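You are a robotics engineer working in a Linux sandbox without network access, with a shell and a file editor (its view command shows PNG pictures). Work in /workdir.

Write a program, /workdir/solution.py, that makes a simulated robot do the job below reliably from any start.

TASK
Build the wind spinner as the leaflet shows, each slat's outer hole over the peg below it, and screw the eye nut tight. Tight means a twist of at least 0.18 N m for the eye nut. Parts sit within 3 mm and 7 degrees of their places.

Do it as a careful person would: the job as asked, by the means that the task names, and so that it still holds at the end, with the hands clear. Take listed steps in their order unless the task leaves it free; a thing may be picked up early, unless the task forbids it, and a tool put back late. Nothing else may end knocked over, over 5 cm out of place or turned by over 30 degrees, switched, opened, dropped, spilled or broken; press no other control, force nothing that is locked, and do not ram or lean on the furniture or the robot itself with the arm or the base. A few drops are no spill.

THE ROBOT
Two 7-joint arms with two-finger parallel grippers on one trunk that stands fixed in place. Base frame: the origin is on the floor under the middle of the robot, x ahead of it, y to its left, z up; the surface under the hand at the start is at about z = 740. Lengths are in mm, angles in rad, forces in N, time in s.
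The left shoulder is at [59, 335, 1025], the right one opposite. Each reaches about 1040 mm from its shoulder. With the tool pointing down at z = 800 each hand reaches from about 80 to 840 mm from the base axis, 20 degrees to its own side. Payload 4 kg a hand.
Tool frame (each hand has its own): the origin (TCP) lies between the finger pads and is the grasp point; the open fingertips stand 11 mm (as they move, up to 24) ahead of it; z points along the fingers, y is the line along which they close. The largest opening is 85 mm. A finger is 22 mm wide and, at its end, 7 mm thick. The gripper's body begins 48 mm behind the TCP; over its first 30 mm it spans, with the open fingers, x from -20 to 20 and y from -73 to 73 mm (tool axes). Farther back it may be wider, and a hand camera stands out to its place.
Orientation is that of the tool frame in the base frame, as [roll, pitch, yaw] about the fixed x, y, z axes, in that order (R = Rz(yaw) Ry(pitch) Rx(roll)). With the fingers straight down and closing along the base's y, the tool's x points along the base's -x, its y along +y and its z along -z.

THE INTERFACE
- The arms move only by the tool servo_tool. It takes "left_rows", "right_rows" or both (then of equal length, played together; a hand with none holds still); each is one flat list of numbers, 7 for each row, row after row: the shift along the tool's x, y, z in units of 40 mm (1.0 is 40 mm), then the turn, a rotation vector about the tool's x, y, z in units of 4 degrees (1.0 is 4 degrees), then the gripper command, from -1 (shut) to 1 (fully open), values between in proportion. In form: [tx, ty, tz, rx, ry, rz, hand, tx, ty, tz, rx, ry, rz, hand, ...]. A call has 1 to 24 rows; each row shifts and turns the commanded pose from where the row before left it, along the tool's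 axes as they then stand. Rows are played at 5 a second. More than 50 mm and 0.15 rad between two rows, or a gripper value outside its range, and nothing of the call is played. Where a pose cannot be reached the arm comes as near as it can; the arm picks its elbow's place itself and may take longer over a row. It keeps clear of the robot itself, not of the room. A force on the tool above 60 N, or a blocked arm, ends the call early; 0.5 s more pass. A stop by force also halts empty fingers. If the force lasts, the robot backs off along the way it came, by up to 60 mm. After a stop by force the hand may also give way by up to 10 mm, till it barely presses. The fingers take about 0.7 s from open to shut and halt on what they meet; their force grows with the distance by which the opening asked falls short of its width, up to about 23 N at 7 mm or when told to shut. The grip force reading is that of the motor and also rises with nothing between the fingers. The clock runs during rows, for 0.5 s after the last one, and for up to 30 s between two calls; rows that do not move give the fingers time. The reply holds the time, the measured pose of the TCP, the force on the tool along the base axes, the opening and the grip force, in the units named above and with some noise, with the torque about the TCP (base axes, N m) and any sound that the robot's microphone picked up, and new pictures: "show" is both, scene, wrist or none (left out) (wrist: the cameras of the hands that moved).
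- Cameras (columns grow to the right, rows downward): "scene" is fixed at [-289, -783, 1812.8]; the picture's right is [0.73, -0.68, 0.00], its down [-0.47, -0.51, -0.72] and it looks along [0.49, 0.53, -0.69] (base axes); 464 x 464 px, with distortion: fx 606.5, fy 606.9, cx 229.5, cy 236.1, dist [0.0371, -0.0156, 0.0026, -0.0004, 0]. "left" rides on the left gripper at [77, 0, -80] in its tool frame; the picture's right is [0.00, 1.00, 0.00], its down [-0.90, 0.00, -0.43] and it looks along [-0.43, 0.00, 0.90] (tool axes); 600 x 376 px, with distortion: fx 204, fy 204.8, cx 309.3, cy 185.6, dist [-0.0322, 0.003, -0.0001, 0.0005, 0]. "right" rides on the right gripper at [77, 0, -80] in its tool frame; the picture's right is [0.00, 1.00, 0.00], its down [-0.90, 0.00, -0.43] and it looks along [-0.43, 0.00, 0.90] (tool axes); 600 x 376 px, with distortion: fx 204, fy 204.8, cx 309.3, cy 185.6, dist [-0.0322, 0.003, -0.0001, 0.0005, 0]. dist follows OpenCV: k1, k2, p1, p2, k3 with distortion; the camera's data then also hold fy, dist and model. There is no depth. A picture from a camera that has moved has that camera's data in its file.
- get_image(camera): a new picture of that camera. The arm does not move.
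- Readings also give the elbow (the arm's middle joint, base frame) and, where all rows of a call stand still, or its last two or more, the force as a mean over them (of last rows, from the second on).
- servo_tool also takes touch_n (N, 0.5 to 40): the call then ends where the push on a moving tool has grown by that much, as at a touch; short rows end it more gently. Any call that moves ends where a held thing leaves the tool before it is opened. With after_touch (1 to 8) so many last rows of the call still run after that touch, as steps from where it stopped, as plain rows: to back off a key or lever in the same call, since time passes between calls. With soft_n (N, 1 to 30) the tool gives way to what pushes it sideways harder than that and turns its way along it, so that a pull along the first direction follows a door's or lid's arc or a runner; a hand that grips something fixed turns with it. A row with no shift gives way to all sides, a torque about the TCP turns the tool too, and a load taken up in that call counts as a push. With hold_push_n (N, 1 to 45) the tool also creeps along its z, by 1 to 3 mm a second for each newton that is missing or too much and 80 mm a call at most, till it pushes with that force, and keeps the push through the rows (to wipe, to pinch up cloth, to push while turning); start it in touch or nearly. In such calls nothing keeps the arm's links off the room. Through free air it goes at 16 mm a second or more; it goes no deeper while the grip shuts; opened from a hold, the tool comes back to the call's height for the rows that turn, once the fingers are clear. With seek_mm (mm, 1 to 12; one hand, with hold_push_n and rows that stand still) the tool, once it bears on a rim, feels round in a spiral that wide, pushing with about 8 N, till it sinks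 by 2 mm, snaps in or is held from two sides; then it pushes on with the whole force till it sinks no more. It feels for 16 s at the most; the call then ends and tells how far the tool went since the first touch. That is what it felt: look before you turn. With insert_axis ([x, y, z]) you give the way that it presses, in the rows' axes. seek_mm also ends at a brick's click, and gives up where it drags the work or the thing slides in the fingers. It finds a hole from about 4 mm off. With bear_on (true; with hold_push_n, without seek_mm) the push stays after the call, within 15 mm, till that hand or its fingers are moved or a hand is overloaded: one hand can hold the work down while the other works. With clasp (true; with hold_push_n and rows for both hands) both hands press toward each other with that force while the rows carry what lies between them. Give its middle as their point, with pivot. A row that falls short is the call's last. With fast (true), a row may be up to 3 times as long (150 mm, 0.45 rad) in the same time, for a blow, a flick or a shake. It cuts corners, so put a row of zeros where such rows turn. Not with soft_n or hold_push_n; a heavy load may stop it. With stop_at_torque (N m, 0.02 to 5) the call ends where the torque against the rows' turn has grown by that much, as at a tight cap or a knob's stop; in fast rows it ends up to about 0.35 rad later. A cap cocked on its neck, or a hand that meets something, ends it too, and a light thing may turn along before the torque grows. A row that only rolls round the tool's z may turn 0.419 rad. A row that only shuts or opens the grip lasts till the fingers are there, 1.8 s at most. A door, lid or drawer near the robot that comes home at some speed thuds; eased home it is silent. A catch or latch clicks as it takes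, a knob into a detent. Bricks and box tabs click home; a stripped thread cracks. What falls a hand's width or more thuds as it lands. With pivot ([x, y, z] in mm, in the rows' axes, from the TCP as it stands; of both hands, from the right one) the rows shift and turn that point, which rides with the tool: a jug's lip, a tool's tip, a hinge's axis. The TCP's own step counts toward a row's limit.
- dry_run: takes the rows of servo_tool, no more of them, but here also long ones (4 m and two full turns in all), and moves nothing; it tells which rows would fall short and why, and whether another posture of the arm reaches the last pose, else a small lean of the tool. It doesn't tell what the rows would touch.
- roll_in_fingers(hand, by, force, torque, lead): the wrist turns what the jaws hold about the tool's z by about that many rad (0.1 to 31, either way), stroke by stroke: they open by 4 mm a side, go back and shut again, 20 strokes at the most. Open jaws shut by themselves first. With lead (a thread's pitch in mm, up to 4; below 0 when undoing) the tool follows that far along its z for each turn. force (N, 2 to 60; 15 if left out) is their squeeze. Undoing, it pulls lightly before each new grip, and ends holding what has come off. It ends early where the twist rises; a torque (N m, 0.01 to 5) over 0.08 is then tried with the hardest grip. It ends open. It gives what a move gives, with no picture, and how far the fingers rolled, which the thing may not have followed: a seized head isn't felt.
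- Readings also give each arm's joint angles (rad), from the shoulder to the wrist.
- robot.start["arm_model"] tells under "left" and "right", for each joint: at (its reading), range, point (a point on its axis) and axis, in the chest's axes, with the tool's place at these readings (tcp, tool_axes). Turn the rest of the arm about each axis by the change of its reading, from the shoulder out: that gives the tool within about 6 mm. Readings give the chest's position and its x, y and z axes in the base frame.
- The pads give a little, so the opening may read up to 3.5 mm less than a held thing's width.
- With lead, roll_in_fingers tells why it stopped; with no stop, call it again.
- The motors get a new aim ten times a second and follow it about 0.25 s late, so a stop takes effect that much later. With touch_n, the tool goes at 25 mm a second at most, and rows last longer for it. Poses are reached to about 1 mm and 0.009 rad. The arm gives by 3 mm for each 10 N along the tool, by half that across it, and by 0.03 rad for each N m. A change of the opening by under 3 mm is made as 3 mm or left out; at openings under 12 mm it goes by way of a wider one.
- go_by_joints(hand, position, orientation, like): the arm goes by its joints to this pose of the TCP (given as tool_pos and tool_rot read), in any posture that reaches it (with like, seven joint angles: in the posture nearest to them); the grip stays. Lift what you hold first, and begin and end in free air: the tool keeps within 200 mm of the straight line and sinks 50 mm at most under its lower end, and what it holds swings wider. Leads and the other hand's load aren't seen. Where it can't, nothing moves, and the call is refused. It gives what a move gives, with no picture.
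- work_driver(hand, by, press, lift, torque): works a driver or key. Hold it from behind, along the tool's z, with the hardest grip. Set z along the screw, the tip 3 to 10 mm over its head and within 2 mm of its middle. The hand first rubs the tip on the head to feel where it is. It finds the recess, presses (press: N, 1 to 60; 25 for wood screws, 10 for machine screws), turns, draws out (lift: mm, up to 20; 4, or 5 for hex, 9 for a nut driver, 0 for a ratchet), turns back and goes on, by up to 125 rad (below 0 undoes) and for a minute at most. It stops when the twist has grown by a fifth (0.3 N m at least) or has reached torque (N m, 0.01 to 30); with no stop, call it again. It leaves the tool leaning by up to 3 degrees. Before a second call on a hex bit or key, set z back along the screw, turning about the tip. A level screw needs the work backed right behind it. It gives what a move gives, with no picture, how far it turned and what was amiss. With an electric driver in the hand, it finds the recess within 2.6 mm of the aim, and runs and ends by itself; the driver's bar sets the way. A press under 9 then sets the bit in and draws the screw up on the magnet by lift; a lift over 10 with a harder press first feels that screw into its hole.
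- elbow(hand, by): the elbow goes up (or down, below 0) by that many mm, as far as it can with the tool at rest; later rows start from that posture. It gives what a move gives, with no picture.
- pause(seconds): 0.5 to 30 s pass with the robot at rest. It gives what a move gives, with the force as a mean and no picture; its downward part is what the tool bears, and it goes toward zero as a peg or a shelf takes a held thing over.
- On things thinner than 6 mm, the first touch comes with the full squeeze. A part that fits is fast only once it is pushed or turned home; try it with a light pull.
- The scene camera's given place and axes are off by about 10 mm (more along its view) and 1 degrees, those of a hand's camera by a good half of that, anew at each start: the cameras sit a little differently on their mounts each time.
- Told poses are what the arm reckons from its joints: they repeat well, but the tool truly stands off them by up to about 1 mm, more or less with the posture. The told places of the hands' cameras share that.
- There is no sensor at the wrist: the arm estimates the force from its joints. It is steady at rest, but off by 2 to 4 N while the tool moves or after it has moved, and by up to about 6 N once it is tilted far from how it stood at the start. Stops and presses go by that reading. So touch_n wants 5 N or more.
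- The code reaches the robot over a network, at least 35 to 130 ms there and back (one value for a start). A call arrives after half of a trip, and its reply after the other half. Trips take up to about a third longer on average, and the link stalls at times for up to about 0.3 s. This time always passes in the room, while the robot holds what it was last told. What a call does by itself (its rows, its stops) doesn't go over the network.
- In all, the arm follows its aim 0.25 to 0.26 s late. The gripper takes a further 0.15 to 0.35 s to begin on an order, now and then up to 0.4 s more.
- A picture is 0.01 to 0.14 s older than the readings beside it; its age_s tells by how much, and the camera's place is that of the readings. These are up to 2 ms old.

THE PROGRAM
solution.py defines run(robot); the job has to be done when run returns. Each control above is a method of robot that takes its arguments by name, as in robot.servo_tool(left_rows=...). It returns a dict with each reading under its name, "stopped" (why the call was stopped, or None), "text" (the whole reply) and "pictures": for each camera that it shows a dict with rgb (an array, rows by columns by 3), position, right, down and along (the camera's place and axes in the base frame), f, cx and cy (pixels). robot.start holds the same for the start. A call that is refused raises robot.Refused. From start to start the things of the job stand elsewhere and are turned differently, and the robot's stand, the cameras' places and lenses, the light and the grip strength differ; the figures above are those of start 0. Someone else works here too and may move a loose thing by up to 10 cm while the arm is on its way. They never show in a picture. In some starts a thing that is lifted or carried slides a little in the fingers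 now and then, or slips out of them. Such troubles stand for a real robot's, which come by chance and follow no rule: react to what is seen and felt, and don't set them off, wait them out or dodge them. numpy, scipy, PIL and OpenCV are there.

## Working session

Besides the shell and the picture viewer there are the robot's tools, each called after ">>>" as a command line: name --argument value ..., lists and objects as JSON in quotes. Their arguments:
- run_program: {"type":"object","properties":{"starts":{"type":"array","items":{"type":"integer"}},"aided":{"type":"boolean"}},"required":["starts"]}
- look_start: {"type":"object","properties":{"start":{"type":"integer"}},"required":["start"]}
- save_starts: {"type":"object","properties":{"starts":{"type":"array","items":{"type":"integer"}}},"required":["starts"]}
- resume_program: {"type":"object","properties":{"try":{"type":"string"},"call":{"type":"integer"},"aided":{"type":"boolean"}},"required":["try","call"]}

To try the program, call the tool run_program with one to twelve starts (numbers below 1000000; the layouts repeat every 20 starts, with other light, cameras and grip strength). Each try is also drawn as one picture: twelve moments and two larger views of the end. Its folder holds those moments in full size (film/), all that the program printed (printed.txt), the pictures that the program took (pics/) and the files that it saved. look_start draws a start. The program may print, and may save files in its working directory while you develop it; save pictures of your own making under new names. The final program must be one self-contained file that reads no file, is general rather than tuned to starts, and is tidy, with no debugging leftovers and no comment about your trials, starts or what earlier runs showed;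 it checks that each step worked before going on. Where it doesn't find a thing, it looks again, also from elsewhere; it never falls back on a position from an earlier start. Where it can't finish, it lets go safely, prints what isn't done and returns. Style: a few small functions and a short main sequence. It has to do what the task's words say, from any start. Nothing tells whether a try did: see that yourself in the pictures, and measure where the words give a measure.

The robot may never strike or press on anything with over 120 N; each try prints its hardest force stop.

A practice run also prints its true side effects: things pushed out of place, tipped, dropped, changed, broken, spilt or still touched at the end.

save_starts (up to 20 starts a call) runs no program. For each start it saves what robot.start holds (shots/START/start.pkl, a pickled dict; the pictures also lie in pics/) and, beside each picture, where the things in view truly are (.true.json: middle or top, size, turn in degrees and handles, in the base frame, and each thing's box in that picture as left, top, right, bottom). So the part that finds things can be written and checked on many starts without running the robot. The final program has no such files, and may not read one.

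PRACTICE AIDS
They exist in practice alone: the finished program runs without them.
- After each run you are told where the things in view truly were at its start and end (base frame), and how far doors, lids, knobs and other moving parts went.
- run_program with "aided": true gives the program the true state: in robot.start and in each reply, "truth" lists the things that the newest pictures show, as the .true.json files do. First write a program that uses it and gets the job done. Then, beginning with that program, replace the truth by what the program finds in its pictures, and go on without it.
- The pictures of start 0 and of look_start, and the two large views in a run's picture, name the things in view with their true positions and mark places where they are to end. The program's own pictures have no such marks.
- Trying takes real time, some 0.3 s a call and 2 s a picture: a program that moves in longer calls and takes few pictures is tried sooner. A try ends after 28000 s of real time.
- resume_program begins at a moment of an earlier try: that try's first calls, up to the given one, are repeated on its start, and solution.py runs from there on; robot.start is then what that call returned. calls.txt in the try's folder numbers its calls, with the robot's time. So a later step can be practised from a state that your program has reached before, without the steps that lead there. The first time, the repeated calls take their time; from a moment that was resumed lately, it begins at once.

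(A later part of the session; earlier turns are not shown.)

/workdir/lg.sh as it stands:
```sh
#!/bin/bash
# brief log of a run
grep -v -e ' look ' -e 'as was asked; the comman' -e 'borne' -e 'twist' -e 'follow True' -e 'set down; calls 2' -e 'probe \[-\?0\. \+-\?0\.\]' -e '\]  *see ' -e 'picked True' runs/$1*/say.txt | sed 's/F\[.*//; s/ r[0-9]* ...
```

```bash
cd /workdir && cat src/f_bench.py src/i_main.py
```

```text
# ---------------------------------------------------------------- the bench

# place, yaw, lean and roll of the left hand for a look around; the right hand mirrors them
LOOKS = [(330, 250, 1000, 0, -25, 0), (400, 200, 1060, 10, -5, 20), (430, 260, 1000, 60, -25, -15),
         (430, 330, 995, 110, -10, -15), (470, 250, 1000, 175, -25, 0), (380, 220, 995, 215, 5, 15),
         (400, 120, 1000, 260, -20, 0)]
VANTAGES = [(0, 0), (20, 130), (30, -130)]      # shifts of those looks, to look again from elsewhere


class Bench:
    """The hands, and what is known of the things before them."""

    def __init__(self, robot):
        self.hands = [Hand(robot, name) for name in ('left', 'right')]
        self.board = self.foot = self.rod = None
        self.loose, self.stack = [], []     # the parts still to go on the rod, and those that sit right on it
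        self.thread = THREAD                # how far the nut still has to go down, by the turns it was given
        self.failed = []                    # tool poses at which a grasp has failed
        self.tried = []                     # the ways in which parts have been taken up since the stack last grew

    def other(self, hand):
        return self.hands[hand is self.hands[0]]

    def needed(self):
        return [*ORDER, 'nut'][len(self.stack):]

    def spinner(self):
        return [self.foot, self.rod, *self.stack]

    def backdrop(self):
        """The leaflet, which leans back from behind the board, then the walls behind it and to the right."""
        if not self.board:
            return [box((650, -400, 0), (1000, 400, 1010))]
        back = self.board.T @ shift(0, BOARD_SIZE[1] / 2 + 3, -BOARD_SIZE[2]) @ turn('x', -27)
        walls = [box(corner, (1000, 600, 1000), self.board.T) for corner in ((-1000, 345, 0), (770, -600, 0))]
        return [box((-232, 0, 0), (232, 120, 302), back), *walls]

    def covers(self):
        return [*self.board.boxes(), self.backdrop()[0], *boxes_of(self.spinner())]

    def obstacles(self, part):
        """All that a hand must miss on its way to the part."""
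        table = box((0, -1000, 0), (1100, 1000, self.board.T[2, 3] - BOARD_SIZE[2]))
        others = boxes_of(other for other in self.loose if other is not part)
        return [table, *grown(self.board.boxes(), [2, 2, 0]), *self.covers()[1:], *grown(self.backdrop()[1:], 22),
                *grown(others, [1.5, 1.5, 0.5])]

    def planned(self):
        """The parts still needed, each where it belongs. A slat's outer hole goes over the peg below it."""
        T, parts = self.foot.T @ shift(z=FOOT_HIGH), []
        for k, name in enumerate([*ORDER, 'nut']):
            if k < len(self.stack):
                T = pose(T[:3, 3], self.stack[k].T[:3, :3])
            else:
                parts.append(new_part(name, pose([*self.rod.T[:2, 3], T[2, 3]], T[:3, :3])))
            T = T @ shift(z=BEAD_HIGH if name == 'bead' else THICK) @ turn('z', PEG_TURN)
        return parts

    def on_rod(self, T):
        return norm(T[:2, 3] - self.rod.T[:2, 3]) < 6

    def over_rod(self, T, gap):
        return raised(T, self.foot.T[2, 3] + ROD_HIGH + gap - T[2, 3])

    def travel(self, hand, goal, *then):
        """Takes the hand to the pose, high over everything on the table."""
        airspace = [box((0, -1000, 0), (1100, 1000, TABLE_Z + BOARD_SIZE[2] + ROD_HIGH + 3)), *self.backdrop()]
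        other = self.other(hand)
        return hand.fly(goal, airspace + other.boxes(other.aim), then)

    def park(self, hand):
        rest = shift(380, hand.side * 520, 1060) @ tool(hand.side * 120)
        if norm(offset(hand.aim, rest)[:3]) > 10 and not self.travel(hand, rest):
            raise Mishap(f'the {hand.name} hand cannot get out of the way')

    def look_around(self, dx, dy):
        views = []
        for hand in self.hands:
            self.park(self.other(hand))
            hand.gap, s = 85, hand.side
            for x, y, z, yaw, lean, roll in LOOKS:
                if self.travel(hand, shift(x + dx, s * (y + dy), z) @ tool(s * yaw, lean) @ turn('x', s * roll)):
                    views.append(hand.look())
        return views

    def survey(self):
        """Finds everything anew, and looks from further places while something is missing or in doubt."""
        views = []
        for vantage in VANTAGES:
            views += self.look_around(*vantage)
            found = self.find_all(views)
            clear = [part for part in self.loose if sum(view.weights(part.T[None, :3, 3]) for view in views) > 1
                     and (part.score > 0.62 or part.name == 'nut')]
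            if found and len(clear) == len(self.needed()):
                return
        if not found or self.needed()[0] not in [part.name for part in self.loose]:
            raise Halt(f'the spinner or the {self.needed()[0]} part is nowhere to be seen')

    def find_all(self, views):
        self.board, self.loose = self.board or find_board(views), []
        seen = self.foot and self.inspect(views)
        if not (self.board and self.find_spinner(views)):
            return False
        if self.tried and not seen:
            self.inspect(views)
        for hand in self.hands:
            hand.ground = apply(self.board.T, grid(range(-390, 391, 8), range(-150, 151, 8), 0))
        missing = self.needed()[len(self.loose):]
        for height in range(9, FOOT_HIGH + 20 + THICK * len(self.stack), 22):
            top = missing and TopView(views, self.board.T[2, 3] + height, self.covers())
            missing = [name for name in missing if not self.find_part(name, top)]
        return True

    def find_part(self, name, top):
        top.allowed = ~top.within(boxes_of(self.loose), 5)
        part = {'bead': find_bead, 'nut': find_nut}.get(name, find_slat)(name, top)
        if not part or clearance(part.boxes(), boxes_of(self.stack + self.loose + [self.foot])) < -6:
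            return False
        z = self.board.T[2, 3]
        lay_flat(part, best_views(part.T[:3, 3], top.views), (z, z - BOARD_SIZE[2]), top.covers)
        self.loose.append(part)
        return True

    def see_on_rod(self, views, poses):
        """The next part, if the views show it on the rod: near one of the poses or, with none, at any heading."""
        seat, covers = self.planned()[0], self.covers()
        ways = [(0, 0)] + [(PEG_HIGH / 2, angle) for angle in sorted(range(-84, 90, 12), key=abs)]
        guesses = map(seat.at, poses or [raised(seat.T, z) @ turn('z', angle) for z, angle in ways])
        enough = 1 if seat.name == 'nut' else 0.7       # the nut's round body fits at any heading
        part = best_fit(guesses, views, covers, NEAR, (2, 2, 5, 2, 2, 10), enough)
        if part and self.on_rod(part.T) and part.T[2, 3] > seat.T[2, 3] - 4 and has_colour(part, views, covers):
            return part

    def inspect(self, views, *poses):
        """Looks for the next part on the rod. It joins the stack if it sits right; a nut counts as loose yet."""
        seat, part = self.planned()[0].T, self.see_on_rod(views, poses)
        if not part:
            return False
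        askew = part.T[2, 3] > seat[2, 3] + PEG_HIGH / 2 or abs(heading((inv(seat) @ part.T)[:, 0])) > 5
        if part.name == 'nut' or part.name in LENGTH and askew:
            self.loose.append(part)
        else:
            part.T = pose(seat[:3, 3], level(part.T)[:3, :3])
            self.stack.append(part)
            self.tried.clear()
        return True

    def find_spinner(self, views):
        """Finds the foot, or the spinner by its top slat."""
        perched = boxes_of(part for part in self.loose if self.on_rod(part.T))
        if not (self.stack or perched):
            foot = find_foot(views, self.board)
            if foot:
                self.foot, self.rod = foot, Rod('rod', foot.T)
            return bool(foot)
        if self.follow(views, perched):
            return True
        for old in self.stack[:len(ORDER) - 1][-1:]:
            new = find_slat(old.name, TopView(views, old.T[2, 3] + 9))
            if new and abs(new.T[2, 3] - old.T[2, 3]) < 4 and tilt(new.T) < 12:
                self.move_spinner(old.T, new.T)
                return self.follow(views)

    def move_spinner(self, old, new):
        motion = raised(level(new), old[2, 3] - new[2, 3]) @ inv(level(old))
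        for part in self.spinner():
            part.T = motion @ part.T

    def follow(self, views, covers=()):
        """Measures the spinner's top part and the rod's end. Tells whether they are about where they were."""
        old = self.stack[-1] if self.stack else self.foot
        views, new = best_views(old.T[:3, 3], views), old.at(old.T)
        covers = [*covers, *self.rod.boxes()]
        fit([new], views, NEAR, (5, 5, 1, 0.02, 0.02, 5), covers=covers)
        if agreement(new, views, covers) < 0.5:
            return False
        self.move_spinner(old.T, new.T)
        self.rod.T = raised(new.T, self.foot.T[2, 3] - new.T[2, 3])
        covers = covers[:-1] + boxes_of(self.stack)
        fit([self.rod], views, (5, 4, *FINE), (1, 1, 0.01, 0.01, 0.01, 0.01), covers=covers)
        return True


# ---------------------------------------------------------------- the job

def in_the_way(bench, part):
    """Whether no hand could get at the part any more once the next slat is on."""
    later = grown(boxes_of(bench.stack + bench.planned()[:1]), 6)
    near = norm(part.T[:2, 3] - bench.rod.T[:2, 3]) < 260
    return near and not any(direct_picks(bench, part, part.T, later)) and not any_pick(bench, part, later)


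def next_step(bench):
    name = bench.needed()[0]
    parts = [part for part in bench.loose if part.name == name]
    if not parts:
        raise Mishap(f'the {name} part has not been seen yet')
    part = min(parts, key=lambda part: norm((part.T - bench.rod.T)[:2, 3]))
    if name == 'nut' and bench.on_rod(part.T):
        return screw_tight(bench, part)
    for other in bench.loose:
        if other is not part and in_the_way(bench, other) and any_pick(bench, other):
            return rearrange(bench, other)
    way = best(direct_picks(bench, part, part.T))
    if not way:
        rearrange(bench, part)
    elif pick(bench, part, way):
        put_on_rod(bench, way.hand)


def free_hands(bench):
    """Draws the hands back from what they were at, and lays down what they still hold."""
    for hand in bench.hands:
        if hand.load and bench.on_rod(hand.pose @ hand.grip):
            above = bench.over_rod(hand.pose @ hand.grip, 25)
            if hand.load.name == 'nut' and height_over(hand, above) < -25:
                hand.release(46)
            else:
                hand.feel(above @ inv(hand.grip), 15, stride=45)
        if not hand.load:
            back = hand.aim @ shift(z=-HOVER)
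            hand.go(back if clearance(hand.boxes(back), bench.backdrop()[1:]) > 21 else raised(hand.aim, HOVER))
    for hand in bench.hands:
        if hand.load:
            lay_down(bench, hand)
        elif hand.gap == 0 and hand.read('opening') > 3:
            put_aside(bench, hand)


def build(bench):
    """Works step by step; after a mishap it empties the hands and looks at everything again."""
    mishaps = []        # how high the stack stood at each
    while mishaps.count(len(bench.stack)) < 10:
        try:
            if mishaps:
                free_hands(bench)
            bench.survey()
            for _ in range(4 * len(bench.needed())):
                next_step(bench)
                if not bench.needed():
                    return
            raise Mishap('the work does not get on')
        except Mishap as mishap:
            print(f'Trying again: {mishap}.')
            mishaps.append(len(bench.stack))
    with contextlib.suppress(Mishap):
        free_hands(bench)
    raise Halt('too much went wrong')


def run(robot):
    bench = Bench(robot)
    try:
        build(bench)
        print('The wind spinner is built and its eye nut is tight.')
    except Halt as halt:
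        print(f'Stopped: {halt}. Not done: {", ".join(bench.needed())}.')
    for hand in bench.hands:
        with contextlib.suppress(Mishap):
            bench.park(hand)
```

```bash
cd /workdir && cat src/g_plan.py src/h_act.py
```

```text
# ---------------------------------------------------------------- planning

CRUISE, HOVER = 990, 70     # a hand comes in at this height, and looks at a part from this far back

Access = collections.namedtuple('Access', 'rating hand grasp T opening entry lift')


def alike(A, B):
    """Whether two tool poses bring the fingertips to the same spots."""
    return norm(apply(A, [0, 0, 24]) - apply(B, [0, 0, 24])) < 8 and abs(A[:3, 1] @ B[:3, 1]) > 0.9


def access(bench, hand, part, T, grasp, later=()):
    """How the hand gets to the part at pose T and away with it, also if the later boxes stand. None if it cannot.

    The rating counts room for the arm and the fingers, an upright hand on its own side, and earlier failures.
    """
    at = T @ grasp.pose
    if at[2, 2] > -0.55 or at[1, 3] * hand.side < -250 or sum(alike(at, other) for other in bench.failed) > 1:
        return None
    hover = at @ shift(z=-HOVER)
    entry = raised(hover, max(CRUISE - hover[2, 3], 0))
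    entry = entry if hand.arm.room(entry) > -0.5 else pointing_down(entry)
    lift = bench.over_rod(T, 25) @ grasp.pose if bench.on_rod(T) else raised(at, 40)
    room = hand.arm.room(at, lift, *between(hover, entry, 3))
    if room < -0.5:
        return None
    way_out = between(at, lift, 7) + between(lift, entry, 7)
    tall = [*bench.rod.boxes(), *boxes_of(bench.stack), *later]
    if not bench.on_rod(T) and clearance(boxes_of(part.at(P @ inv(grasp.pose)) for P in way_out), tall) < 3:
        return None
    carrying = [solid for P in way_out for solid in hand_boxes(P, grasp.width)]
    for spare in (8, 5, 3):
        opening = min(grasp.width + 2 * spare, 85)
        boxes = [solid for P in between(at, hover, 4) + between(hover, entry, 5) for solid in hand_boxes(P, opening)]
        if clearance(boxes + carrying, [*bench.obstacles(part), *later]) > 0.3:
            air = min(clearance(boxes, [*bench.backdrop(), *tall]), 20)
            rating = room + (opening - grasp.width) / 8 + air / 20 + at[1, 3] * hand.side / 500 - at[2, 2]
            tries = sum(way.hand is hand and abs(way.grasp.pose - grasp.pose).max() < 1e-6 for way in bench.tried)
            return Access(rating - tries ** 2 / 3, hand, grasp, T, opening, entry, lift)


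def best(options):
    return max(filter(None, options), key=lambda option: option.rating, default=None)


def seat_access(bench, hand, part, grasp, later=()):
    """The best way to the part's place on the rod. The bead may take any heading, the nut one to turn on from."""
    seat = next(planned.T for planned in bench.planned() if planned.name == part.name)
    ways = filter(None, (access(bench, hand, part, raised(seat, 1.5) @ turn('z', angle), grasp, later)
                         for angle in range(0, 360, 360 if part.name in LENGTH else 45)))
    return best(way for way in ways if part.name != 'nut' or hand.arm.winding(hand.arm.posture(way.lift)[0]) < -45)


def direct_picks(bench, part, T, later=()):
    """The ways to take the part at pose T so that it can go on the rod."""
    for hand, grasp in itertools.product(bench.hands, part.proper_grasps()):
        pick = access(bench, hand, part, T, grasp, later)
        seat = pick and seat_access(bench, hand, part, grasp, grown(bench.rod.boxes(), 3))
        if seat:
            yield pick._replace(rating=pick.rating + seat.rating)


def from_above(grasp):
    return grasp.pose[2, 2] < -0.8


def any_pick(bench, part, later=()):
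    """The best way to take the part so that it can be laid down upright, by this hand or the other, or None."""
    picks = [access(bench, hand, part, part.T, grasp, later) for hand in bench.hands for grasp in part.other_grasps()]
    picks = [pick._replace(rating=pick.rating + 3 * from_above(pick.grasp) + grip_rating(part, pick.grasp))
             for pick in filter(None, picks)]
    for pick in sorted(picks, key=lambda pick: -pick.rating):
        if from_above(pick.grasp) or meeting(bench, pick.hand, part, pick.grasp):
            return pick


def grip_rating(part, grasp):
    """Grasps are the surer the nearer the fingertips come to the part's middle."""
    middle, _ = part.at(inv(grasp.pose)).boxes()[0]
    x, _, z = middle[:3, 3]
    return min(tip_reach(grasp.width) - z, 4) / 4 - abs(x) / 40


def meeting(bench, giver, part, grasp):
    """Where the hands can meet in the air, and the taker's grasp from above: (the part's pose, grasp), or None."""
    taker, options = bench.other(giver), []
    A = grasp.pose
    given = [solid for P in between(A, A @ shift(z=-HOVER), 4) for solid in hand_boxes(P, grasp.width + 16)]
    for other in filter(from_above, part.other_grasps()):
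        B = other.pose
        if not -0.75 < A[:3, 2] @ B[:3, 2] < 0.5 or other.width == 6:
            continue
        taken = [solid for P in between(B, B @ shift(z=-HOVER), 4) for solid in hand_boxes(P, other.width + 16)]
        gap = clearance(given, taken)
        if gap < 3:
            continue
        up, across = -unit(A[:3, 2] + B[:3, 2]), unit(B[:3, 2] - A[:3, 2]) * giver.side
        frame = pose((A + B)[:3, 3] / 2, np.c_[np.cross(across, up), across, up])
        for pitch, y in itertools.product((0, 25, -25), (100, -100)):
            T = shift(470, y, CRUISE + 40) @ turn('y', pitch) @ inv(frame)
            room = min(hand.arm.room(T @ P, T @ P @ shift(z=-HOVER - 40)) for hand, P in ((giver, A), (taker, B)))
            if room > -0.3:
                rating = room + min(gap, 8) / 4 + grip_rating(part, other) - other.pose[2, 2]
                options.append((rating + abs(y - bench.rod.T[1, 3]) / 500, len(options), T, other))
    return max(options)[2:] if options else None


def free_places(bench, hand):
    """Ways to lay the load down upright where it can be taken properly, however high the spinner has grown."""
    part, grasp = hand.load, Grasp(inv(hand.grip), hand.width)
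    later = grown(boxes_of(bench.planned()[:-1]), 6)
    others = [*boxes_of(other for other in bench.loose if other is not part), *bench.foot.boxes(), *bench.backdrop()]
    places = []
    for (x, y, _), angle in itertools.product(grid(range(-360, 361, 40), range(-120, 121, 40), 0), range(0, 360, 45)):
        T = bench.board.T @ shift(x, y) @ turn('z', angle)
        ends = [(x, y) + sign * part.length / 2 * turn('z', angle)[:2, 0] for sign in (1, -1)]
        if (np.abs(ends) < np.array(BOARD_SIZE[:2]) / 2 - 20).all():
            far = norm(T[:2, 3] - (450, hand.side * 220))
            places.append((min(clearance(part.at(T).boxes(), others), 35) - far / 15, len(places), T))
    for _, _, T in sorted(places, reverse=True):
        way = clearance(part.at(T).boxes(), others) > 12 and access(bench, hand, part, raised(T, 3), grasp, later)
        if way and way.rating > 3 and any(direct_picks(bench, part, T, later)):
            yield way._replace(T=T)


# ---------------------------------------------------------------- picking up and laying down

def come_to(bench, way, *path):
    hand, at = way.hand, way.T @ way.grasp.pose
    bench.park(bench.other(hand))
    if not bench.travel(hand, way.entry, at, at @ shift(z=-HOVER), way.lift):
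        raise Mishap(f'the {hand.name} hand found no way')
    hand.must_go(*path)


def close_in(bench, part, way):
    """Measures the part again from just before it. Gives the way to it, or None if that has to be planned anew."""
    hand, grasp, before = way.hand, way.grasp, part.T
    hand.gap = 85
    come_to(bench, way, part.T @ grasp.pose @ shift(z=-HOVER))
    views, covers = [hand.look()], bench.covers()
    seen = best_fit([part.at(part.T)], views, covers, NEAR, (4, 4, 0.5, 0.5, 0.5, 4))
    if not (seen and has_colour(seen, views, covers)):
        raise Mishap(f'the {part.name} part is not where it was')
    part.T = seen.T
    if part.name in LENGTH:
        orient(part, part.views + views)
    better = norm(offset(before, part.T)[3:]) < 0.5 and access(bench, hand, part, part.T, grasp)
    return better or hand.must_go(way.entry)


def pick(bench, part, way):
    """Takes the part and lifts it. Tells whether it has."""
    bench.tried.append(way)
    way = close_in(bench, part, way)
    if not way:
        return False
    hand, at = way.hand, part.T @ way.grasp.pose
    bench.failed.append(at)     # till it has worked
    hand.set_gap(way.opening)
    hand.take(part, way.grasp)
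    if hand.feel(way.lift, 15, stride=45) > 4:
        hand.feel(at, 7)
        hand.release(way.opening)
        raise Mishap(f'the {part.name} part does not come up')
    bench.failed.pop()
    bench.loose.remove(part)
    hand.way_back = [] if bench.on_rod(part.T) else [way]
    hand.must_go(way.entry)
    return True


def let_go(hand, way):
    """Opens the fingers and draws back to where the hand sees the part."""
    hand.release(way.opening)
    hand.must_go(hand.aim @ shift(z=-HOVER))
    hand.set_gap(85)
    return hand.look()


def lay_down(bench, hand):
    """Lays the load down upright in a free place, or else back where it lay."""
    part = hand.load
    for way in itertools.chain(itertools.islice(free_places(bench, hand), 3), hand.way_back):
        at = way.T @ inv(hand.grip)
        come_to(bench, way, way.lift)
        if hand.feel(raised(at, -5), 7) < 15:
            part.T, part.views = way.T, [let_go(hand, way)]
            bench.loose.append(part)
            hand.must_go(way.entry)
            if not best_fit([part], part.views, bench.covers(), WIDE, (6, 6, 0.01, 0.01, 0.01, 6)):
                raise Mishap(f'the {part.name} part did not stay as it was laid down')
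            return
        hand.must_go(way.lift, way.entry)
    put_aside(bench, hand)
    raise Mishap(f'the {part.name} part could not be laid down as planned')


def put_aside(bench, hand):
    """Lowers whatever the fingers hold, by feel, onto the emptiest part of the board."""
    things = boxes_of(bench.loose + bench.spinner()) + bench.backdrop()
    spots = [bench.board.T @ shift(x, y, 24) @ tool(yaw)
             for x, y, yaw in grid(range(-280, 281, 40), (-50, 0, 50), (0, 90))]
    spots = [T for T in spots if hand.arm.room(T, raised(T, 250)) > 0]
    spot = max(spots, key=lambda T: clearance(hand.boxes(T), things))
    bench.park(bench.other(hand))
    if bench.travel(hand, raised(spot, 250), spot):
        hand.feel(spot, 7, stride=10)
        hand.release(85)
        hand.go(raised(spot, 250))


def hand_over(bench, giver):
    part, taker = giver.load, bench.other(giver)
    giver.look()
    T, grasp = meeting(bench, giver, part, Grasp(inv(giver.grip), giver.width)) or (None, None)
    if not (grasp and bench.travel(giver, T @ inv(giver.grip))):
        raise Mishap('the hands cannot meet')
    giver.look()
    part.T = giver.pose @ giver.grip
    at = part.T @ grasp.pose
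    taker.set_gap(grasp.width + 16)
    if not bench.travel(taker, at @ shift(z=-HOVER - 40), at):
        raise Mishap('the hands cannot meet')
    taker.take(part, grasp)
    giver.release(giver.width + 16)
    giver.must_go(giver.aim @ shift(z=-HOVER - 40))
    return taker


def examine(bench, part):
    """Measures the part from close above."""
    above = inv(part.T) @ pose(part.T[:3, 3]) @ shift(z=45)
    grasps = [Grasp(above @ tool(yaw), 69) for yaw in range(0, 360, 45)]
    way = best(access(bench, hand, part, part.T, grasp) for hand in bench.hands for grasp in grasps)
    if way and close_in(bench, part, way):
        way.hand.must_go(way.entry)


def rearrange(bench, wanted):
    """Takes the part up anyhow and lays it down upright in a free place; if it is hemmed in, one of its neighbours."""
    if wanted.name in LENGTH and tilt(wanted.T) > 25:
        examine(bench, wanted)
    gaps = {part: clearance(part.boxes(), wanted.boxes()) for part in bench.loose if part is not wanted}
    for part in [wanted, *sorted((part for part in gaps if gaps[part] < 30), key=gaps.get)]:
        way = any_pick(bench, part)
        if way:
            break
    else:
        bench.failed.clear()
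        raise Mishap(f'no hand can get at the {wanted.name} part')
    if pick(bench, part, way):
        hand = way.hand if from_above(way.grasp) else hand_over(bench, way.hand)
        bench.park(bench.other(hand))
        hand.look()
        lay_down(bench, hand)


# ---------------------------------------------------------------- work on the rod

# shifts to try, one after the other, when a hole does not meet the rod at once
PROBES = [(0, 0), (1.4, 0), (-1.4, 0), (0, 1.4), (0, -1.4), (2.8, 0), (-2.8, 0),
          (1.6, 2), (-1.6, 2), (1.6, -2), (-1.6, -2)]
SLACK, TIGHT = 0.1, 0.25    # N m, either side of the 0.18 that is asked, as the reading is rough
TWIST, HARD_TWIST = 0.3, 0.45       # N m, at which the last long strokes end, and all others
SNUG = 2.7      # mm by which the fingers take the ring lower, so that their tips bear on the nut's body
GIVE = 0.52     # mm by which a pressing hand stays behind its commanded pose, for each newton


def sight_rod(bench, hand):
    """Looks at the rod from both sides. Gives the way to the load's place on it."""
    way = seat_access(bench, hand, hand.load, Grasp(inv(hand.grip), hand.width))
    beside = [way.lift @ shift(y=y) for y in (70, 45, 20, 0, -20, -45, -70) if way]
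    beside = [T for T in beside
              if hand.arm.room(T, way.lift) > -0.5 and clearance(hand.boxes(T), bench.backdrop()[1:]) > 21]
    if not (beside and bench.travel(hand, beside[0], beside[-1], way.lift, way.T @ way.grasp.pose)):
        raise Mishap('the hand cannot bring the part to the rod')
    views = [hand.look()]
    hand.must_go(beside[-1])
    views.append(hand.look())
    if not bench.follow(views):
        bench.find_spinner(views)
        raise Mishap('the spinner is not where it was')
    seat = bench.planned()[0].T if hand.load.name in LENGTH else pose(bench.planned()[0].T[:3, 3], way.T[:3, :3])
    way = access(bench, hand, hand.load, raised(seat, 1.5), Grasp(inv(hand.grip), hand.width))
    if not way or abs(way.T[:2, 3] - apply(way.T @ way.grasp.pose, [0, 0, tip_reach(hand.width)])[:2]).max() > 12:
        raise Mishap('the part has moved too far in the fingers')
    return way._replace(T=seat)


def height_over(hand, T):
    return (hand.pose @ hand.grip)[2, 3] - T[2, 3]


def touch_rod(bench, hand, T):
    """Lowers the load onto the rod's end, over T. Tells how far it has sunk below that end."""
    top = bench.over_rod(T, 0)
    if height_over(hand, top) < 4:
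        hand.must_go(raised(hand.aim, 5 - height_over(hand, top)))
    hand.must_go(raised(top, 5) @ inv(hand.grip))
    hand.feel(raised(top, -8) @ inv(hand.grip), 7 if hand.load.name == 'nut' else 10, stride=2)
    return -height_over(hand, top)


def slip_on_rod(bench, hand, seat):
    """Feels the hole onto the rod; the nut sinks only a little deeper than beside it. Gives the seat as it was felt."""
    enough = touch_rod(bench, hand, seat @ shift(y=5.5)) + 2 if hand.load.name == 'nut' else 5
    for probe in PROBES:
        if touch_rod(bench, hand, seat @ shift(*probe)) > enough:
            return seat @ shift(*probe)
    hand.must_go(raised(hand.aim, 25))
    raise Mishap('the hole does not meet the rod')


def set_down(hand, seat):
    """Guides the load down the rod, and turns it a little either way till it sinks over the peg."""
    for angle in (0, 2, -2, 4, -4, 0):
        at = seat @ turn('z', angle) @ inv(hand.grip)
        hand.feel(raised(at, min(PEG_HIGH + 3, height_over(hand, seat) + 4)), 12, stride=45)
        hand.feel(raised(at, -3), 12, stride=2)
        if height_over(hand, seat) < PEG_HIGH / 2:
            return
    raise Mishap('the part does not sink to its place')


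def twist(hand, angle, press, limit):
    """Turns the nut on, bearing down so that the spinner stays put. Gives the angle turned and the torque met."""
    start = hand.aim
    hand.go(*[start] * 4, start @ turn('z', angle / 2), start @ turn('z', angle), swing=9.1,
            hold_push_n=press, stop_at_torque=limit)
    torque = np.inf if 'torque' in (hand.reading['stopped'] or '') else hand.read('moment')[2]
    hand.aim = raised(hand.pose, -GIVE * hand.read('wrist_force')[2])
    hand.go(hand.pose)
    return wrap(heading(start[:, 0]) - heading(hand.pose[:, 0]) - 90) + 90, torque


def put_on_rod(bench, hand):
    way = sight_rod(bench, hand)
    seat = slip_on_rod(bench, hand, way.T)
    if hand.load.name == 'nut':
        turned, _ = twist(hand, 170, 6, HARD_TWIST)
        bench.thread = THREAD - turned / 360 * PITCH
        expected = raised(way.T, bench.thread) @ turn('z', -turned)
    else:
        set_down(hand, seat)
        expected = way.T
    found = bench.inspect([let_go(hand, way)], expected)
    hand.must_go(way.entry)
    if not found:
        raise Mishap('the part is not on the rod')


def screw_down(bench, hand, nut, grasp):
    """Turns the nut stroke by stroke, in short ones once it resists, till it has borne the twist time after time."""
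    seat, borne = bench.planned()[0].T, 0
    for _ in range(50):
        nut.T = raised(level(nut.T), seat[2, 3] + bench.thread - SNUG - nut.T[2, 3])
        back = (90, 180) if hand.arm.winding(hand.read('joint angles')) > 60 else (0,)
        hand.must_go(*(nut.T @ turn('z', angle) @ grasp.pose for angle in back))
        nut.T = nut.T @ turn('z', back[-1])
        hand.grab(nut, grasp)
        angle = 12 if borne else min(90 - hand.arm.winding(hand.read('joint angles')), 180)
        press = np.interp(bench.thread, (THREAD - 2, THREAD), (35, 20))
        turned, torque = twist(hand, angle, press, HARD_TWIST if borne or bench.thread > PITCH else TWIST)
        hand.release(46)
        nut.T, bench.thread = nut.T @ turn('z', -turned), max(bench.thread - turned / 360 * PITCH, 0)
        torque -= hand.read('moment')[2]
        borne = borne + 1 if torque > TIGHT else borne * (torque > SLACK)
        if borne >= (3 if bench.thread < PITCH / 4 else 6):
            return
    raise Mishap('the nut does not get tight')


def screw_tight(bench, nut):
    way = best(access(bench, hand, nut, level(nut.T), grasp) for hand in bench.hands for grasp in nut.proper_grasps())
    if not (way and close_in(bench, nut, way)):
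        raise Mishap('no hand can get at the nut')
    way.hand.set_gap(46)
    screw_down(bench, way.hand, nut, way.grasp)
    way.hand.must_go(raised(way.hand.aim, HOVER))
    bench.stack.append(bench.loose.pop())
```

```bash
cd /workdir && ./lg.sh 044_start232 260 | tail -90; cat dbg.py
```

```text
[405 1067s] REFUSED go_by_joints it found no way there; nothing moved
[406 1067s] REFUSED go_by_joints it found no way there; nothing moved
[407 1067s] REFUSED go_by_joints it found no way there; nothing moved
[408 1067s] REFUSED go_by_joints it found no way there; nothing moved
[409 1067s] REFUSED go_by_joints it found no way there; nothing moved
[410 1067s] REFUSED go_by_joints it found no way there; nothing moved
[411 1067s] REFUSED go_by_joints it found no way there; nothing moved
[412 1067s] REFUSED go_by_joints it found no way there; nothing moved
[413 1067s] REFUSED go_by_joints it found no way there; nothing moved
[414 1067s] REFUSED go_by_joints it found no way there; nothing moved
[415 1067s] REFUSED go_by_joints it found no way there; nothing moved
[416 1067s] REFUSED go_by_joints it found no way there; nothing moved
[417 1067s] REFUSED go_by_joints it found no way there; nothing moved
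[417 1067s] Trying again: the right hand found no way.
[418 1069s]   lay down
[420 1071s] REFUSED go_by_joints it found no way there; nothing moved
[421 1071s] REFUSED go_by_joints it found no way there; nothing moved
[422 1071s] REFUSED go_by_joints it found no way there; nothing moved
[423 1071s] REFUSED go_by_joints it found no way there; nothing moved
[424 1071s] REFUSED go_by_joints it found no way there; nothing moved
[425 1071s] REFUSED go_by_joints it found no way there; nothing moved
[426 1071s] REFUSED go_by_joints it found no way there; nothing moved
[427 1071s] REFUSED go_by_joints it found no way there; nothing moved
[428 1071s] REFUSED go_by_joints it found no way there; nothing moved
[429 1071s] REFUSED go_by_joints it found no way there; nothing moved
[430 1071s] REFUSED go_by_joints it found no way there; nothing moved
[431 1071s] REFUSED go_by_joints it found no way there; nothing moved
[432 1071s] REFUSED go_by_joints it found no way there; nothing moved
[433 1071s] REFUSED go_by_joints it found no way there; nothing moved
[434 1071s] REFUSED go_by_joints it found no way there; nothing moved
[435 1071s] REFUSED go_by_joints it found no way there; nothing moved
[436 1071s] REFUSED go_by_joints it found no way there; nothing moved
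[437 1071s] REFUSED go_by_joints it found no way there; nothing moved
[438 1071s] REFUSED go_by_joints it found no way there; nothing moved
[439 1071s] REFUSED go_by_joints it found no way there; nothing moved
[440 1071s] REFUSED go_by_joints it found no way there; nothing moved
[441 1071s] REFUSED go_by_joints it found no way there; nothing moved
[442 1071s] REFUSED go_by_joints it found no way there; nothing moved
[443 1071s] REFUSED go_by_joints it found no way there; nothing moved
[443 1071s] Trying again: the right hand found no way.
[444 1073s]   lay down
[446 1075s] REFUSED go_by_joints it found no way there; nothing moved
[447 1075s] REFUSED go_by_joints it found no way there; nothing moved
[448 1075s] REFUSED go_by_joints it found no way there; nothing moved
[449 1075s] REFUSED go_by_joints it found no way there; nothing moved
[450 1075s] REFUSED go_by_joints it found no way there; nothing moved
[451 1075s] REFUSED go_by_joints it found no way there; nothing moved
[452 1075s] REFUSED go_by_joints it found no way there; nothing moved
[453 1075s] REFUSED go_by_joints it found no way there; nothing moved
[454 1075s] REFUSED go_by_joints it found no way there; nothing moved
[455 1075s] REFUSED go_by_joints it found no way there; nothing moved
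[456 1075s] REFUSED go_by_joints it found no way there; nothing moved
[457 1075s] REFUSED go_by_joints it found no way there; nothing moved
[458 1075s] REFUSED go_by_joints it found no way there; nothing moved
[459 1075s] REFUSED go_by_joints it found no way there; nothing moved
[460 1075s] REFUSED go_by_joints it found no way there; nothing moved
[461 1075s] REFUSED go_by_joints it found no way there; nothing moved
[462 1075s] REFUSED go_by_joints it found no way there; nothing moved
[463 1075s] REFUSED go_by_joints it found no way there; nothing moved
[464 1075s] REFUSED go_by_joints it found no way there; nothing moved
[465 1075s] REFUSED go_by_joints it found no way there; nothing moved
[466 1075s] REFUSED go_by_joints it found no way there; nothing moved
[467 1075s] REFUSED go_by_joints it found no way there; nothing moved
[468 1075s] REFUSED go_by_joints it found no way there; nothing moved
[469 1075s] REFUSED go_by_joints it found no way there; nothing moved
[469 1075s] Stopped: too much went wrong. Not done: blue, green, yellow, orange, red, red, orange, yellow, green, blue, bead, nut.
[470 1075s] REFUSED go_by_joints it found no way there; nothing moved
[471 1075s] REFUSED go_by_joints it found no way there; nothing moved
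[472 1075s] REFUSED go_by_joints it found no way there; nothing moved
[473 1075s] REFUSED go_by_joints it found no way there; nothing moved
[474 1075s] REFUSED go_by_joints it found no way there; nothing moved
[475 1075s] REFUSED go_by_joints it found no way there; nothing moved
[476 1075s] REFUSED go_by_joints it found no way there; nothing moved
[477 1075s] REFUSED go_by_joints it found no way there; nothing moved
[478 1075s] REFUSED go_by_joints it found no way there; nothing moved
[479 1075s] REFUSED go_by_joints it found no way there; nothing moved
[480 1075s] REFUSED go_by_joints it found no way there; nothing moved
[481 1075s] REFUSED go_by_joints it found no way there; nothing moved
[482 1075s] REFUSED go_by_joints it found no way there; nothing moved
[483 1075s] REFUSED go_by_joints it found no way there; nothing moved
[484 1075s] REFUSED go_by_joints it found no way there; nothing moved
[485 1075s] REFUSED go_by_joints it found no way there; nothing moved
[486 1075s] REFUSED go_by_joints it found no way there; nothing moved
[487 1075s] REFUSED go_by_joints it found no way there; nothing moved
[489 1078s] REFUSED go_by_joints it found no way there; nothing moved
[490 1078s] REFUSED go_by_joints it found no way there; nothing moved
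[492 1079s] REFUSED go_by_joints it found no way there; nothing moved
[493 1079s] REFUSED go_by_joints it found no way there; nothing moved
[495 1080s] REFUSED go_by_joints it found no way there; nothing moved
[496 1080s] REFUSED go_by_joints it found no way there; nothing moved


# ======== development only
import pickle, time, traceback
np.set_printoptions(suppress=True,linewidth=220,precision=2)
LOG=[]; B=[None]; T0=time.time()
def six(T,U=np.eye(4)): return offset(U,T)*[1,1,1,57.3,57.3,57.3]
def desc(p): return f"{p.name} {p.T[:3,3]} h{heading(p.T[:,0]):.1f} t{tilt(p.T):.1f}"
def say(*a):
    n=NC[0]; t=max(h.reading['time'] for h in B[0].hands) if B[0] else 0
    _print(f'[{n} {t:.0f}s r{time.time()-T0:.0f}]',*a,flush=True,file=SAY)
_print=print; SAY=open('say.txt','w')
def print(*a): say(*a); _print(*a,flush=True)
NC=[0]; TR=open('trace.txt','w')
def state(h): return f"{h.name[0]} p{h.pose[:3,3]} F{h.read('wrist_force')} M{h.read('moment')} op{h.read('opening')} gf{h.read('grip_force')} {h.reading['stopped'] or ''}"
class Counted:
    def __init__(s,r): s.r=r; s.start=r.start; s.Refused=r.Refused
    def __getattr__(s,n):
        f=getattr(s.r,n)
        def g(**k):
            NC[0]+=1
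            try: out=f(**k)
            except s.r.Refused as e: say('REFUSED',n,e); raise
            hs=[h for h in ('left','right') if k.get('hand')==h or f'{h}_rows' in k]
            opts={a:b for a,b in k.items() if a not in('left_rows','right_rows','show','position','orientation','like','hand')}
            for h in hs: TR.write(f"{NC[0]} {out['time']:.1f} {n[:5]} {h[0]} n{len(k.get(h+'_rows',[]))//7} {opts or ''} p{np.array(out[h+'_tool_pos'])} r{np.degrees(out[h+'_tool_rot']).round(1)} F{np.array(out[h+'_wrist_force'])} M{np.array(out[h+'_moment'])} op{out[h+'_opening']} gf{out[h+'_grip_force']} q{np.array(out[h+'_joint angles'])} {out['stopped'] or ''}\n"); TR.flush()
            if out.get('stopped') and 'as was asked' not in str(out['stopped']): say('  stopped:',n,out['stopped'])
            if 'sound' in out.get('text','').lower() or 'thud' in out.get('text','').lower() or 'crack' in out.get('text','').lower(): say('  TEXT',[l for l in out['text'].split('\n') if any(w in l.lower() for w in('sound','thud','crack'))])
            return out
        return g
def wrap_fn(owner,name,after=None,before=None):
    f=owner[name] if isinstance(owner,dict) else getattr(owner,name)
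    def g(*a,**k):
        c=before(*a,**k) if before else None
        r=f(*a,**k)
        if after: after(r,c,*a,**k)
        return r
    owner.__setitem__(name,g) if isinstance(owner,dict) else setattr(owner,name,g)
G=globals()
_look=Hand.look
def look(s):
    g=s.grip if s.load else None
    try: v=_look(s)
    finally:
        d=dict(s.reading['pictures'][s.name]); d.update(hand=s.name,tool=s.pose,opening=float(s.read('opening')),mount=s.mount,call=NC[0],load=s.load and s.load.name,grip=s.grip,grey=s.grey); LOG.append(d)
    if g is not None:
        v2=View(s.reading['pictures'][s.name],s)
        say('   look',len(LOG)-1,'inhand',six(inv(g)@s.grip),'ag',round(agreement(s.load.at(v.tool@s.grip),[v2]),2))
    return v
Hand.look=look
def snap(b,tag=''):
    pickle.dump(dict(hands=[dict(aim=h.aim,gap=h.gap,mount=h.mount,grey=h.grey,ground=h.ground,load=h.load and (h.load.name,h.load.T),grip=h.grip,width=h.width) for h in b.hands],
        board=b.board.T,foot=b.foot.T,rod=b.rod.T,loose=[(p.name,p.T) for p in b.loose],stack=[(p.name,p.T) for p in b.stack]),open(f'snap_{NC[0]}.pkl','wb'))
wrap_fn(Bench,'__init__',lambda r,c,s,robot:B.__setitem__(0,s))
wrap_fn(Bench,'survey',lambda r,c,s:say('survey',len(s.loose),'of',len(s.needed()),desc(s.foot),[desc(p) for p in s.loose if tilt(p.T)>1 or p.T[2,3]<750]))
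wrap_fn(G,'next_step',None,lambda b:(say('== step',len(b.stack),b.needed()[0]),snap(b)))
wrap_fn(G,'pick',lambda r,c,b,p,w:say('  picked',r,'hover fix',six(inv(c)@p.T),state(w.hand)),lambda b,p,w:(say('  pick',desc(p),w.hand.name,f'lean {180-tilt(w.grasp.pose):.0f} w{w.grasp.width} op{w.opening} r{w.rating:.1f}'),p.T)[1])
wrap_fn(Bench,'follow',lambda r,c,s,v,*a:say('   follow',r,'rod moved',(s.rod.T-c[0])[:2,3],'rod-top',(s.rod.T-(s.stack or [s.foot])[-1].T)[:2,3],'turn',round(wrap(heading(s.foot.T[:,0])-c[1]),1)),lambda s,v,*a:(s.rod.T,heading(s.foot.T[:,0])))
wrap_fn(G,'slip_on_rod',lambda r,c,b,h,seat:say('   on rod; probe',(inv(seat)@r)[:2,3],state(h)))
wrap_fn(G,'set_down',lambda r,c,h,seat:say('   set down; calls',NC[0]-c,'height',h.load and round(height_over(h,seat),1),state(h)),lambda h,s:NC[0])
wrap_fn(Bench,'inspect',lambda r,c,s,v,*a:len(s.stack)>c or say('   inspect',r,'NOT STACKED'),lambda s,v,*a:len(s.stack))
wrap_fn(G,'hand_over',lambda r,c,b,g:say('  handed over',state(r)),lambda b,g:say('  hand over'))
wrap_fn(G,'lay_down',lambda r,c,b,h:say('  laid',desc(b.loose[-1])),lambda b,h:say('  lay down'))
wrap_fn(G,'put_aside',None,lambda b,h:say('  put aside'))
wrap_fn(G,'touch_rod',lambda r,c,b,h,T:(h.load.name=='nut' or r<5) and say('    touch',round(r,1),state(h)))
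wrap_fn(G,'twist',lambda r,c,h,a,p,l:(TQ.__setitem__(0,r[1]),say('   twist',round(a),round(p),round(l,2),'->',round(r[0]),r[1],state(h)[:110])))
wrap_fn(G,'screw_down',lambda r,c,b,h,n,g:say('  screwed; height',round(b.thread,2),'rss',__import__('resource').getrusage(0).ru_maxrss//1024),lambda b,h,n,g:say('  screw from',round(n.T[2,3]-b.planned()[0].T[2,3],1),h.name))
wrap_fn(G,'examine',lambda r,c,b,p:say('  examined',desc(p)),lambda b,p:say('  examine',desc(p)))
wrap_fn(Hand,'release',lambda r,c,s,g:g==46 and say('      borne',round(TQ[0]-s.read('moment')[2],2)))
wrap_fn(Bench,'see_on_rod',lambda r,c,s,v,*a:r and say('   see',r.name,six(inv(s.planned()[0].T)@r.T),round(agreement(r,v,s.covers()),2)))
TQ=[0]
wrap_fn(Hand,'arrive',lambda r,c,s,goal,ran:(not r) and TR.write(f'   not arrived: miss {six(goal,s.pose)}\n'))
def resume(robot,path,call):
    S=pickle.load(open(f'{path}/snap_{call}.pkl','rb')); NC[0]=call
    k=int(path.split('start')[1].split('_')[0])
    if 'arm_model' not in robot.start:
        robot.start={**pickle.load(open(f'{path}/start.pkl','rb')),**robot.start}
    b=Bench(robot)
    for h,d in zip(b.hands,S['hands']):
        for k,v in d.items(): setattr(h,k,v)
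        if h.load: h.load=new_part(*h.load)
    b.board,b.foot,b.rod=Board('board',S['board']),Foot('foot',S['foot']),Rod('rod',S['rod'])
    b.loose=[new_part(*p) for p in S['loose']]; b.stack=[new_part(*p) for p in S['stack']]
    return b
_run=run
def run(robot):
    pickle.dump({k:v for k,v in robot.start.items() if k!='pictures'},open('start.pkl','wb'))
    try: _run(Counted(robot))
    except Exception: traceback.print_exc(); print(traceback.format_exc())
    finally: pickle.dump(LOG,open('log.pkl','wb'))
```

```bash
cd /workdir && ./lg.sh 044_start232 260 | grep -v REFUSED | head -120; echo; grep -n REFUSED runs/044_start232/say.txt | head -5
```

```text
[61 236s]    inspect False NOT STACKED
[61 236s] survey 12 of 12 foot [486.28 169.86 754.25] h-34.2 t0.0 ['blue [603.9  438.63 750.94] h79.7 t15.3', 'nut [425.79 -57.85 768.89] h153.3 t104.2']
[61 236s] == step 0 blue
[61 236s]   pick blue [603.9  438.63 750.94] h79.7 t15.3 left lean 0 w28 op44 r9.9
[65 282s] Trying again: the blue part is not where it was.
[98 360s]    inspect False NOT STACKED
[98 360s]    inspect False NOT STACKED
[130 500s]    inspect False NOT STACKED
[130 500s]    inspect False NOT STACKED
[130 500s] survey 12 of 12 foot [486.1  169.61 754.25] h-34.0 t0.0 ['blue [598.93 508.04 739.25] h82.7 t0.0', 'nut [425.8  -58.03 768.73] h154.2 t103.9']
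[130 500s] == step 0 blue
[130 500s]   pick blue [598.93 508.04 739.25] h82.7 t0.0 left lean 0 w28 op44 r10.0
[141 562s]   lay down
[142 562s]   stopped: go_by_joints stopped (left hand): the held thing left the tool; the commanded pose is now the measured one
[142 562s]   TEXT ['heard: thud']
[142 565s] Trying again: the part has slipped out of the fingers.
[174 652s]    inspect False NOT STACKED
[174 652s]    inspect False NOT STACKED
[205 803s]    inspect False NOT STACKED
[205 803s]    inspect False NOT STACKED
[205 803s] survey 12 of 12 foot [486.21 169.71 754.25] h-34.1 t0.0 ['nut [425.79 -57.84 768.59] h153.9 t103.6']
[205 803s] == step 0 blue
[205 803s]   pick blue [599.75 416.1  754.25] h84.5 t0.0 left lean 0 w28 op44 r9.5
[216 860s]   lay down
[224 876s]   laid blue [363.73  64.2  754.25] h89.5 t0.0
[224 876s] == step 0 blue
[224 876s]   pick blue [363.73  64.2  754.25] h89.5 t0.0 right lean 35 w28 op44 r8.7
[233 905s]   stopped: servo_tool stopped in row 1 (right hand): the held thing left the tool; the commanded pose is now the measured one
[233 907s] Trying again: the part has slipped out of the fingers.
[266 994s]    inspect False NOT STACKED
[266 994s]    inspect False NOT STACKED
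[266 994s] survey 12 of 12 foot [486.22 170.02 754.25] h-35.2 t0.0 ['nut [425.65 -57.88 768.51] h153.6 t103.7']
[266 994s] == step 0 blue
[266 994s]   pick blue [363.96  64.75 754.25] h89.6 t0.0 right lean 35 w28 op44 r8.0
[287 1048s] Trying again: the hand cannot bring the part to the rod.
[288 1049s]   lay down
[313 1051s] Trying again: the right hand found no way.
[314 1053s]   lay down
[339 1055s] Trying again: the right hand found no way.
[340 1057s]   lay down
[365 1059s] Trying again: the right hand found no way.
[366 1061s]   lay down
[391 1063s] Trying again: the right hand found no way.
[392 1065s]   lay down
[417 1067s] Trying again: the right hand found no way.
[418 1069s]   lay down
[443 1071s] Trying again: the right hand found no way.
[444 1073s]   lay down
[469 1075s] Stopped: too much went wrong. Not done: blue, green, yellow, orange, red, red, orange, yellow, green, blue, bead, nut.

40:[279 1043s r1055] REFUSED go_by_joints it found no way there; nothing moved
41:[281 1048s r1061] REFUSED go_by_joints it found no way there; nothing moved
42:[282 1048s r1061] REFUSED go_by_joints it found no way there; nothing moved
43:[283 1048s r1061] REFUSED go_by_joints it found no way there; nothing moved
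44:[284 1048s r1062] REFUSED go_by_joints it found no way there; nothing moved
```

```bash
cd /workdir && ls runs/044_start232 | head -40; tail -45 runs/044_start232/trace.txt | cut -c1-260
```

```text
calls.txt
film
film.png
log.pkl
pics
printed.txt
say.txt
snap_130.pkl
snap_205.pkl
snap_224.pkl
snap_266.pkl
snap_61.pkl
solution.py
start.pkl
trace.txt
   not arrived: miss [-153.05 -459.83 -213.9   -18.33   82.64  -31.94]
   not arrived: miss [ -1.2  -88.12 -76.5   -5.45  11.93   2.47]
   not arrived: miss [-153.05 -459.83 -188.9   -18.33   82.64  -31.94]
   not arrived: miss [ -3.29 -85.11 -62.04  -4.38  11.72   3.21]
   not arrived: miss [-153.05 -459.83 -163.9   -18.33   82.64  -31.94]
   not arrived: miss [ -4.93 -82.3  -47.67  -3.26  11.55   3.94]
   not arrived: miss [-153.05 -459.83 -138.9   -18.33   82.64  -31.94]
   not arrived: miss [ -6.09 -79.73 -33.34  -2.1   11.44   4.65]
   not arrived: miss [-153.05 -459.83 -113.9   -18.33   82.64  -31.94]
   not arrived: miss [ -6.75 -77.41 -18.97  -0.88  11.39   5.36]
   not arrived: miss [-153.05 -459.83  -88.9   -18.33   82.64  -31.94]
   not arrived: miss [ -6.9  -75.36  -4.47   0.4   11.38   6.04]
   not arrived: miss [-153.05 -459.83  -63.9   -18.33   82.64  -31.94]
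   not arrived: miss [ -6.51 -73.63  10.25   1.74  11.43   6.72]
   not arrived: miss [-153.05 -459.83  -38.9   -18.33   82.64  -31.94]
   not arrived: miss [ -5.54 -72.25  25.29   3.18  11.55   7.39]
   not arrived: miss [-153.05 -459.83  -13.9   -18.33   82.64  -31.94]
   not arrived: miss [ -15.28 -153.1   164.85   18.48   11.85    9.16]
   not arrived: miss [-135.1  -789.8  -218.9   -82.29  -26.5    66.44]
   not arrived: miss [  95.86 -161.69  -63.15  -30.46  -45.4     9.69]
   not arrived: miss [-135.1  -789.8  -193.9   -82.29  -26.5    66.44]
   not arrived: miss [  94.41 -158.87  -50.33  -29.47  -46.38   10.12]
   not arrived: miss [-135.1  -789.8  -168.9   -82.29  -26.5    66.44]
   not arrived: miss [  93.43 -156.36  -37.45  -28.45  -47.34   10.51]
   not arrived: miss [-135.1  -789.8  -143.9   -82.29  -26.5    66.44]
   not arrived: miss [  92.93 -154.21  -24.45  -27.39  -48.3    10.86]
   not arrived: miss [-135.1  -789.8  -118.9   -82.29  -26.5    66.44]
   not arrived: miss [  92.94 -152.44  -11.25  -26.29  -49.26   11.18]
   not arrived: miss [-135.1  -789.8   -93.9   -82.29  -26.5    66.44]
   not arrived: miss [  93.5  -151.11    2.23  -25.15  -50.24   11.47]
   not arrived: miss [-135.1  -789.8   -68.9   -82.29  -26.5    66.44]
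   not arrived: miss [  94.69 -150.27   16.13  -23.94  -51.24   11.71]
   not arrived: miss [-135.1  -789.8   -43.9   -82.29  -26.5    66.44]
   not arrived: miss [  96.58 -150.04   30.61  -22.66  -52.27   11.91]
   not arrived: miss [-135.1  -789.8   -18.9   -82.29  -26.5    66.44]
   not arrived: miss [  99.36 -150.57   45.94  -21.27  -53.37   12.06]
488 1078.0 servo r n1  p[ 515.2  269.6 1285.3] r[-99.6  -1.6 -22.4] F[ 0.5  2.9 -2.7] M[ 0.19 -0.12 -0.29] op27.9 gf26.7 q[ 0.09  0.68 -1.23  1.41 -1.58 -0.15  0.66] 
   not arrived: miss [-135.2  -789.6    -0.3   -82.29  -26.5    66.44]
   not arrived: miss [ 104.03 -149.18   77.9   -17.32  -56.99   10.48]
491 1078.9 servo r n1  p[ 515.1  269.8 1309.9] r[-99.8  -1.6 -22.4] F[ 2.4  4.  -3.2] M[ 0.3  -0.14  0.04] op27.9 gf27.0 q[ 0.08  0.72 -1.37  1.34 -1.74 -0.27  0.89] 
   not arrived: miss [-135.1  -789.8     0.1   -82.12  -26.44   66.51]
   not arrived: miss [ 116.78 -149.52  125.64  -10.52  -63.91    5.09]
494 1079.8 servo r n1  p[ 515.3  269.6 1334.1] r[-99.7  -1.5 -22.4] F[ 0.5  3.7 -2.9] M[ 0.22 -0.23 -0.28] op27.9 gf26.8 q[ 0.08  0.75 -1.46  1.28 -1.82 -0.37  1.02] 
   not arrived: miss [-371.79 -649.26    0.9   -82.16  -26.56   66.57]
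   not arrived: miss [  -2.76 -106.12  143.06  -11.78  -72.96   10.  ]
```

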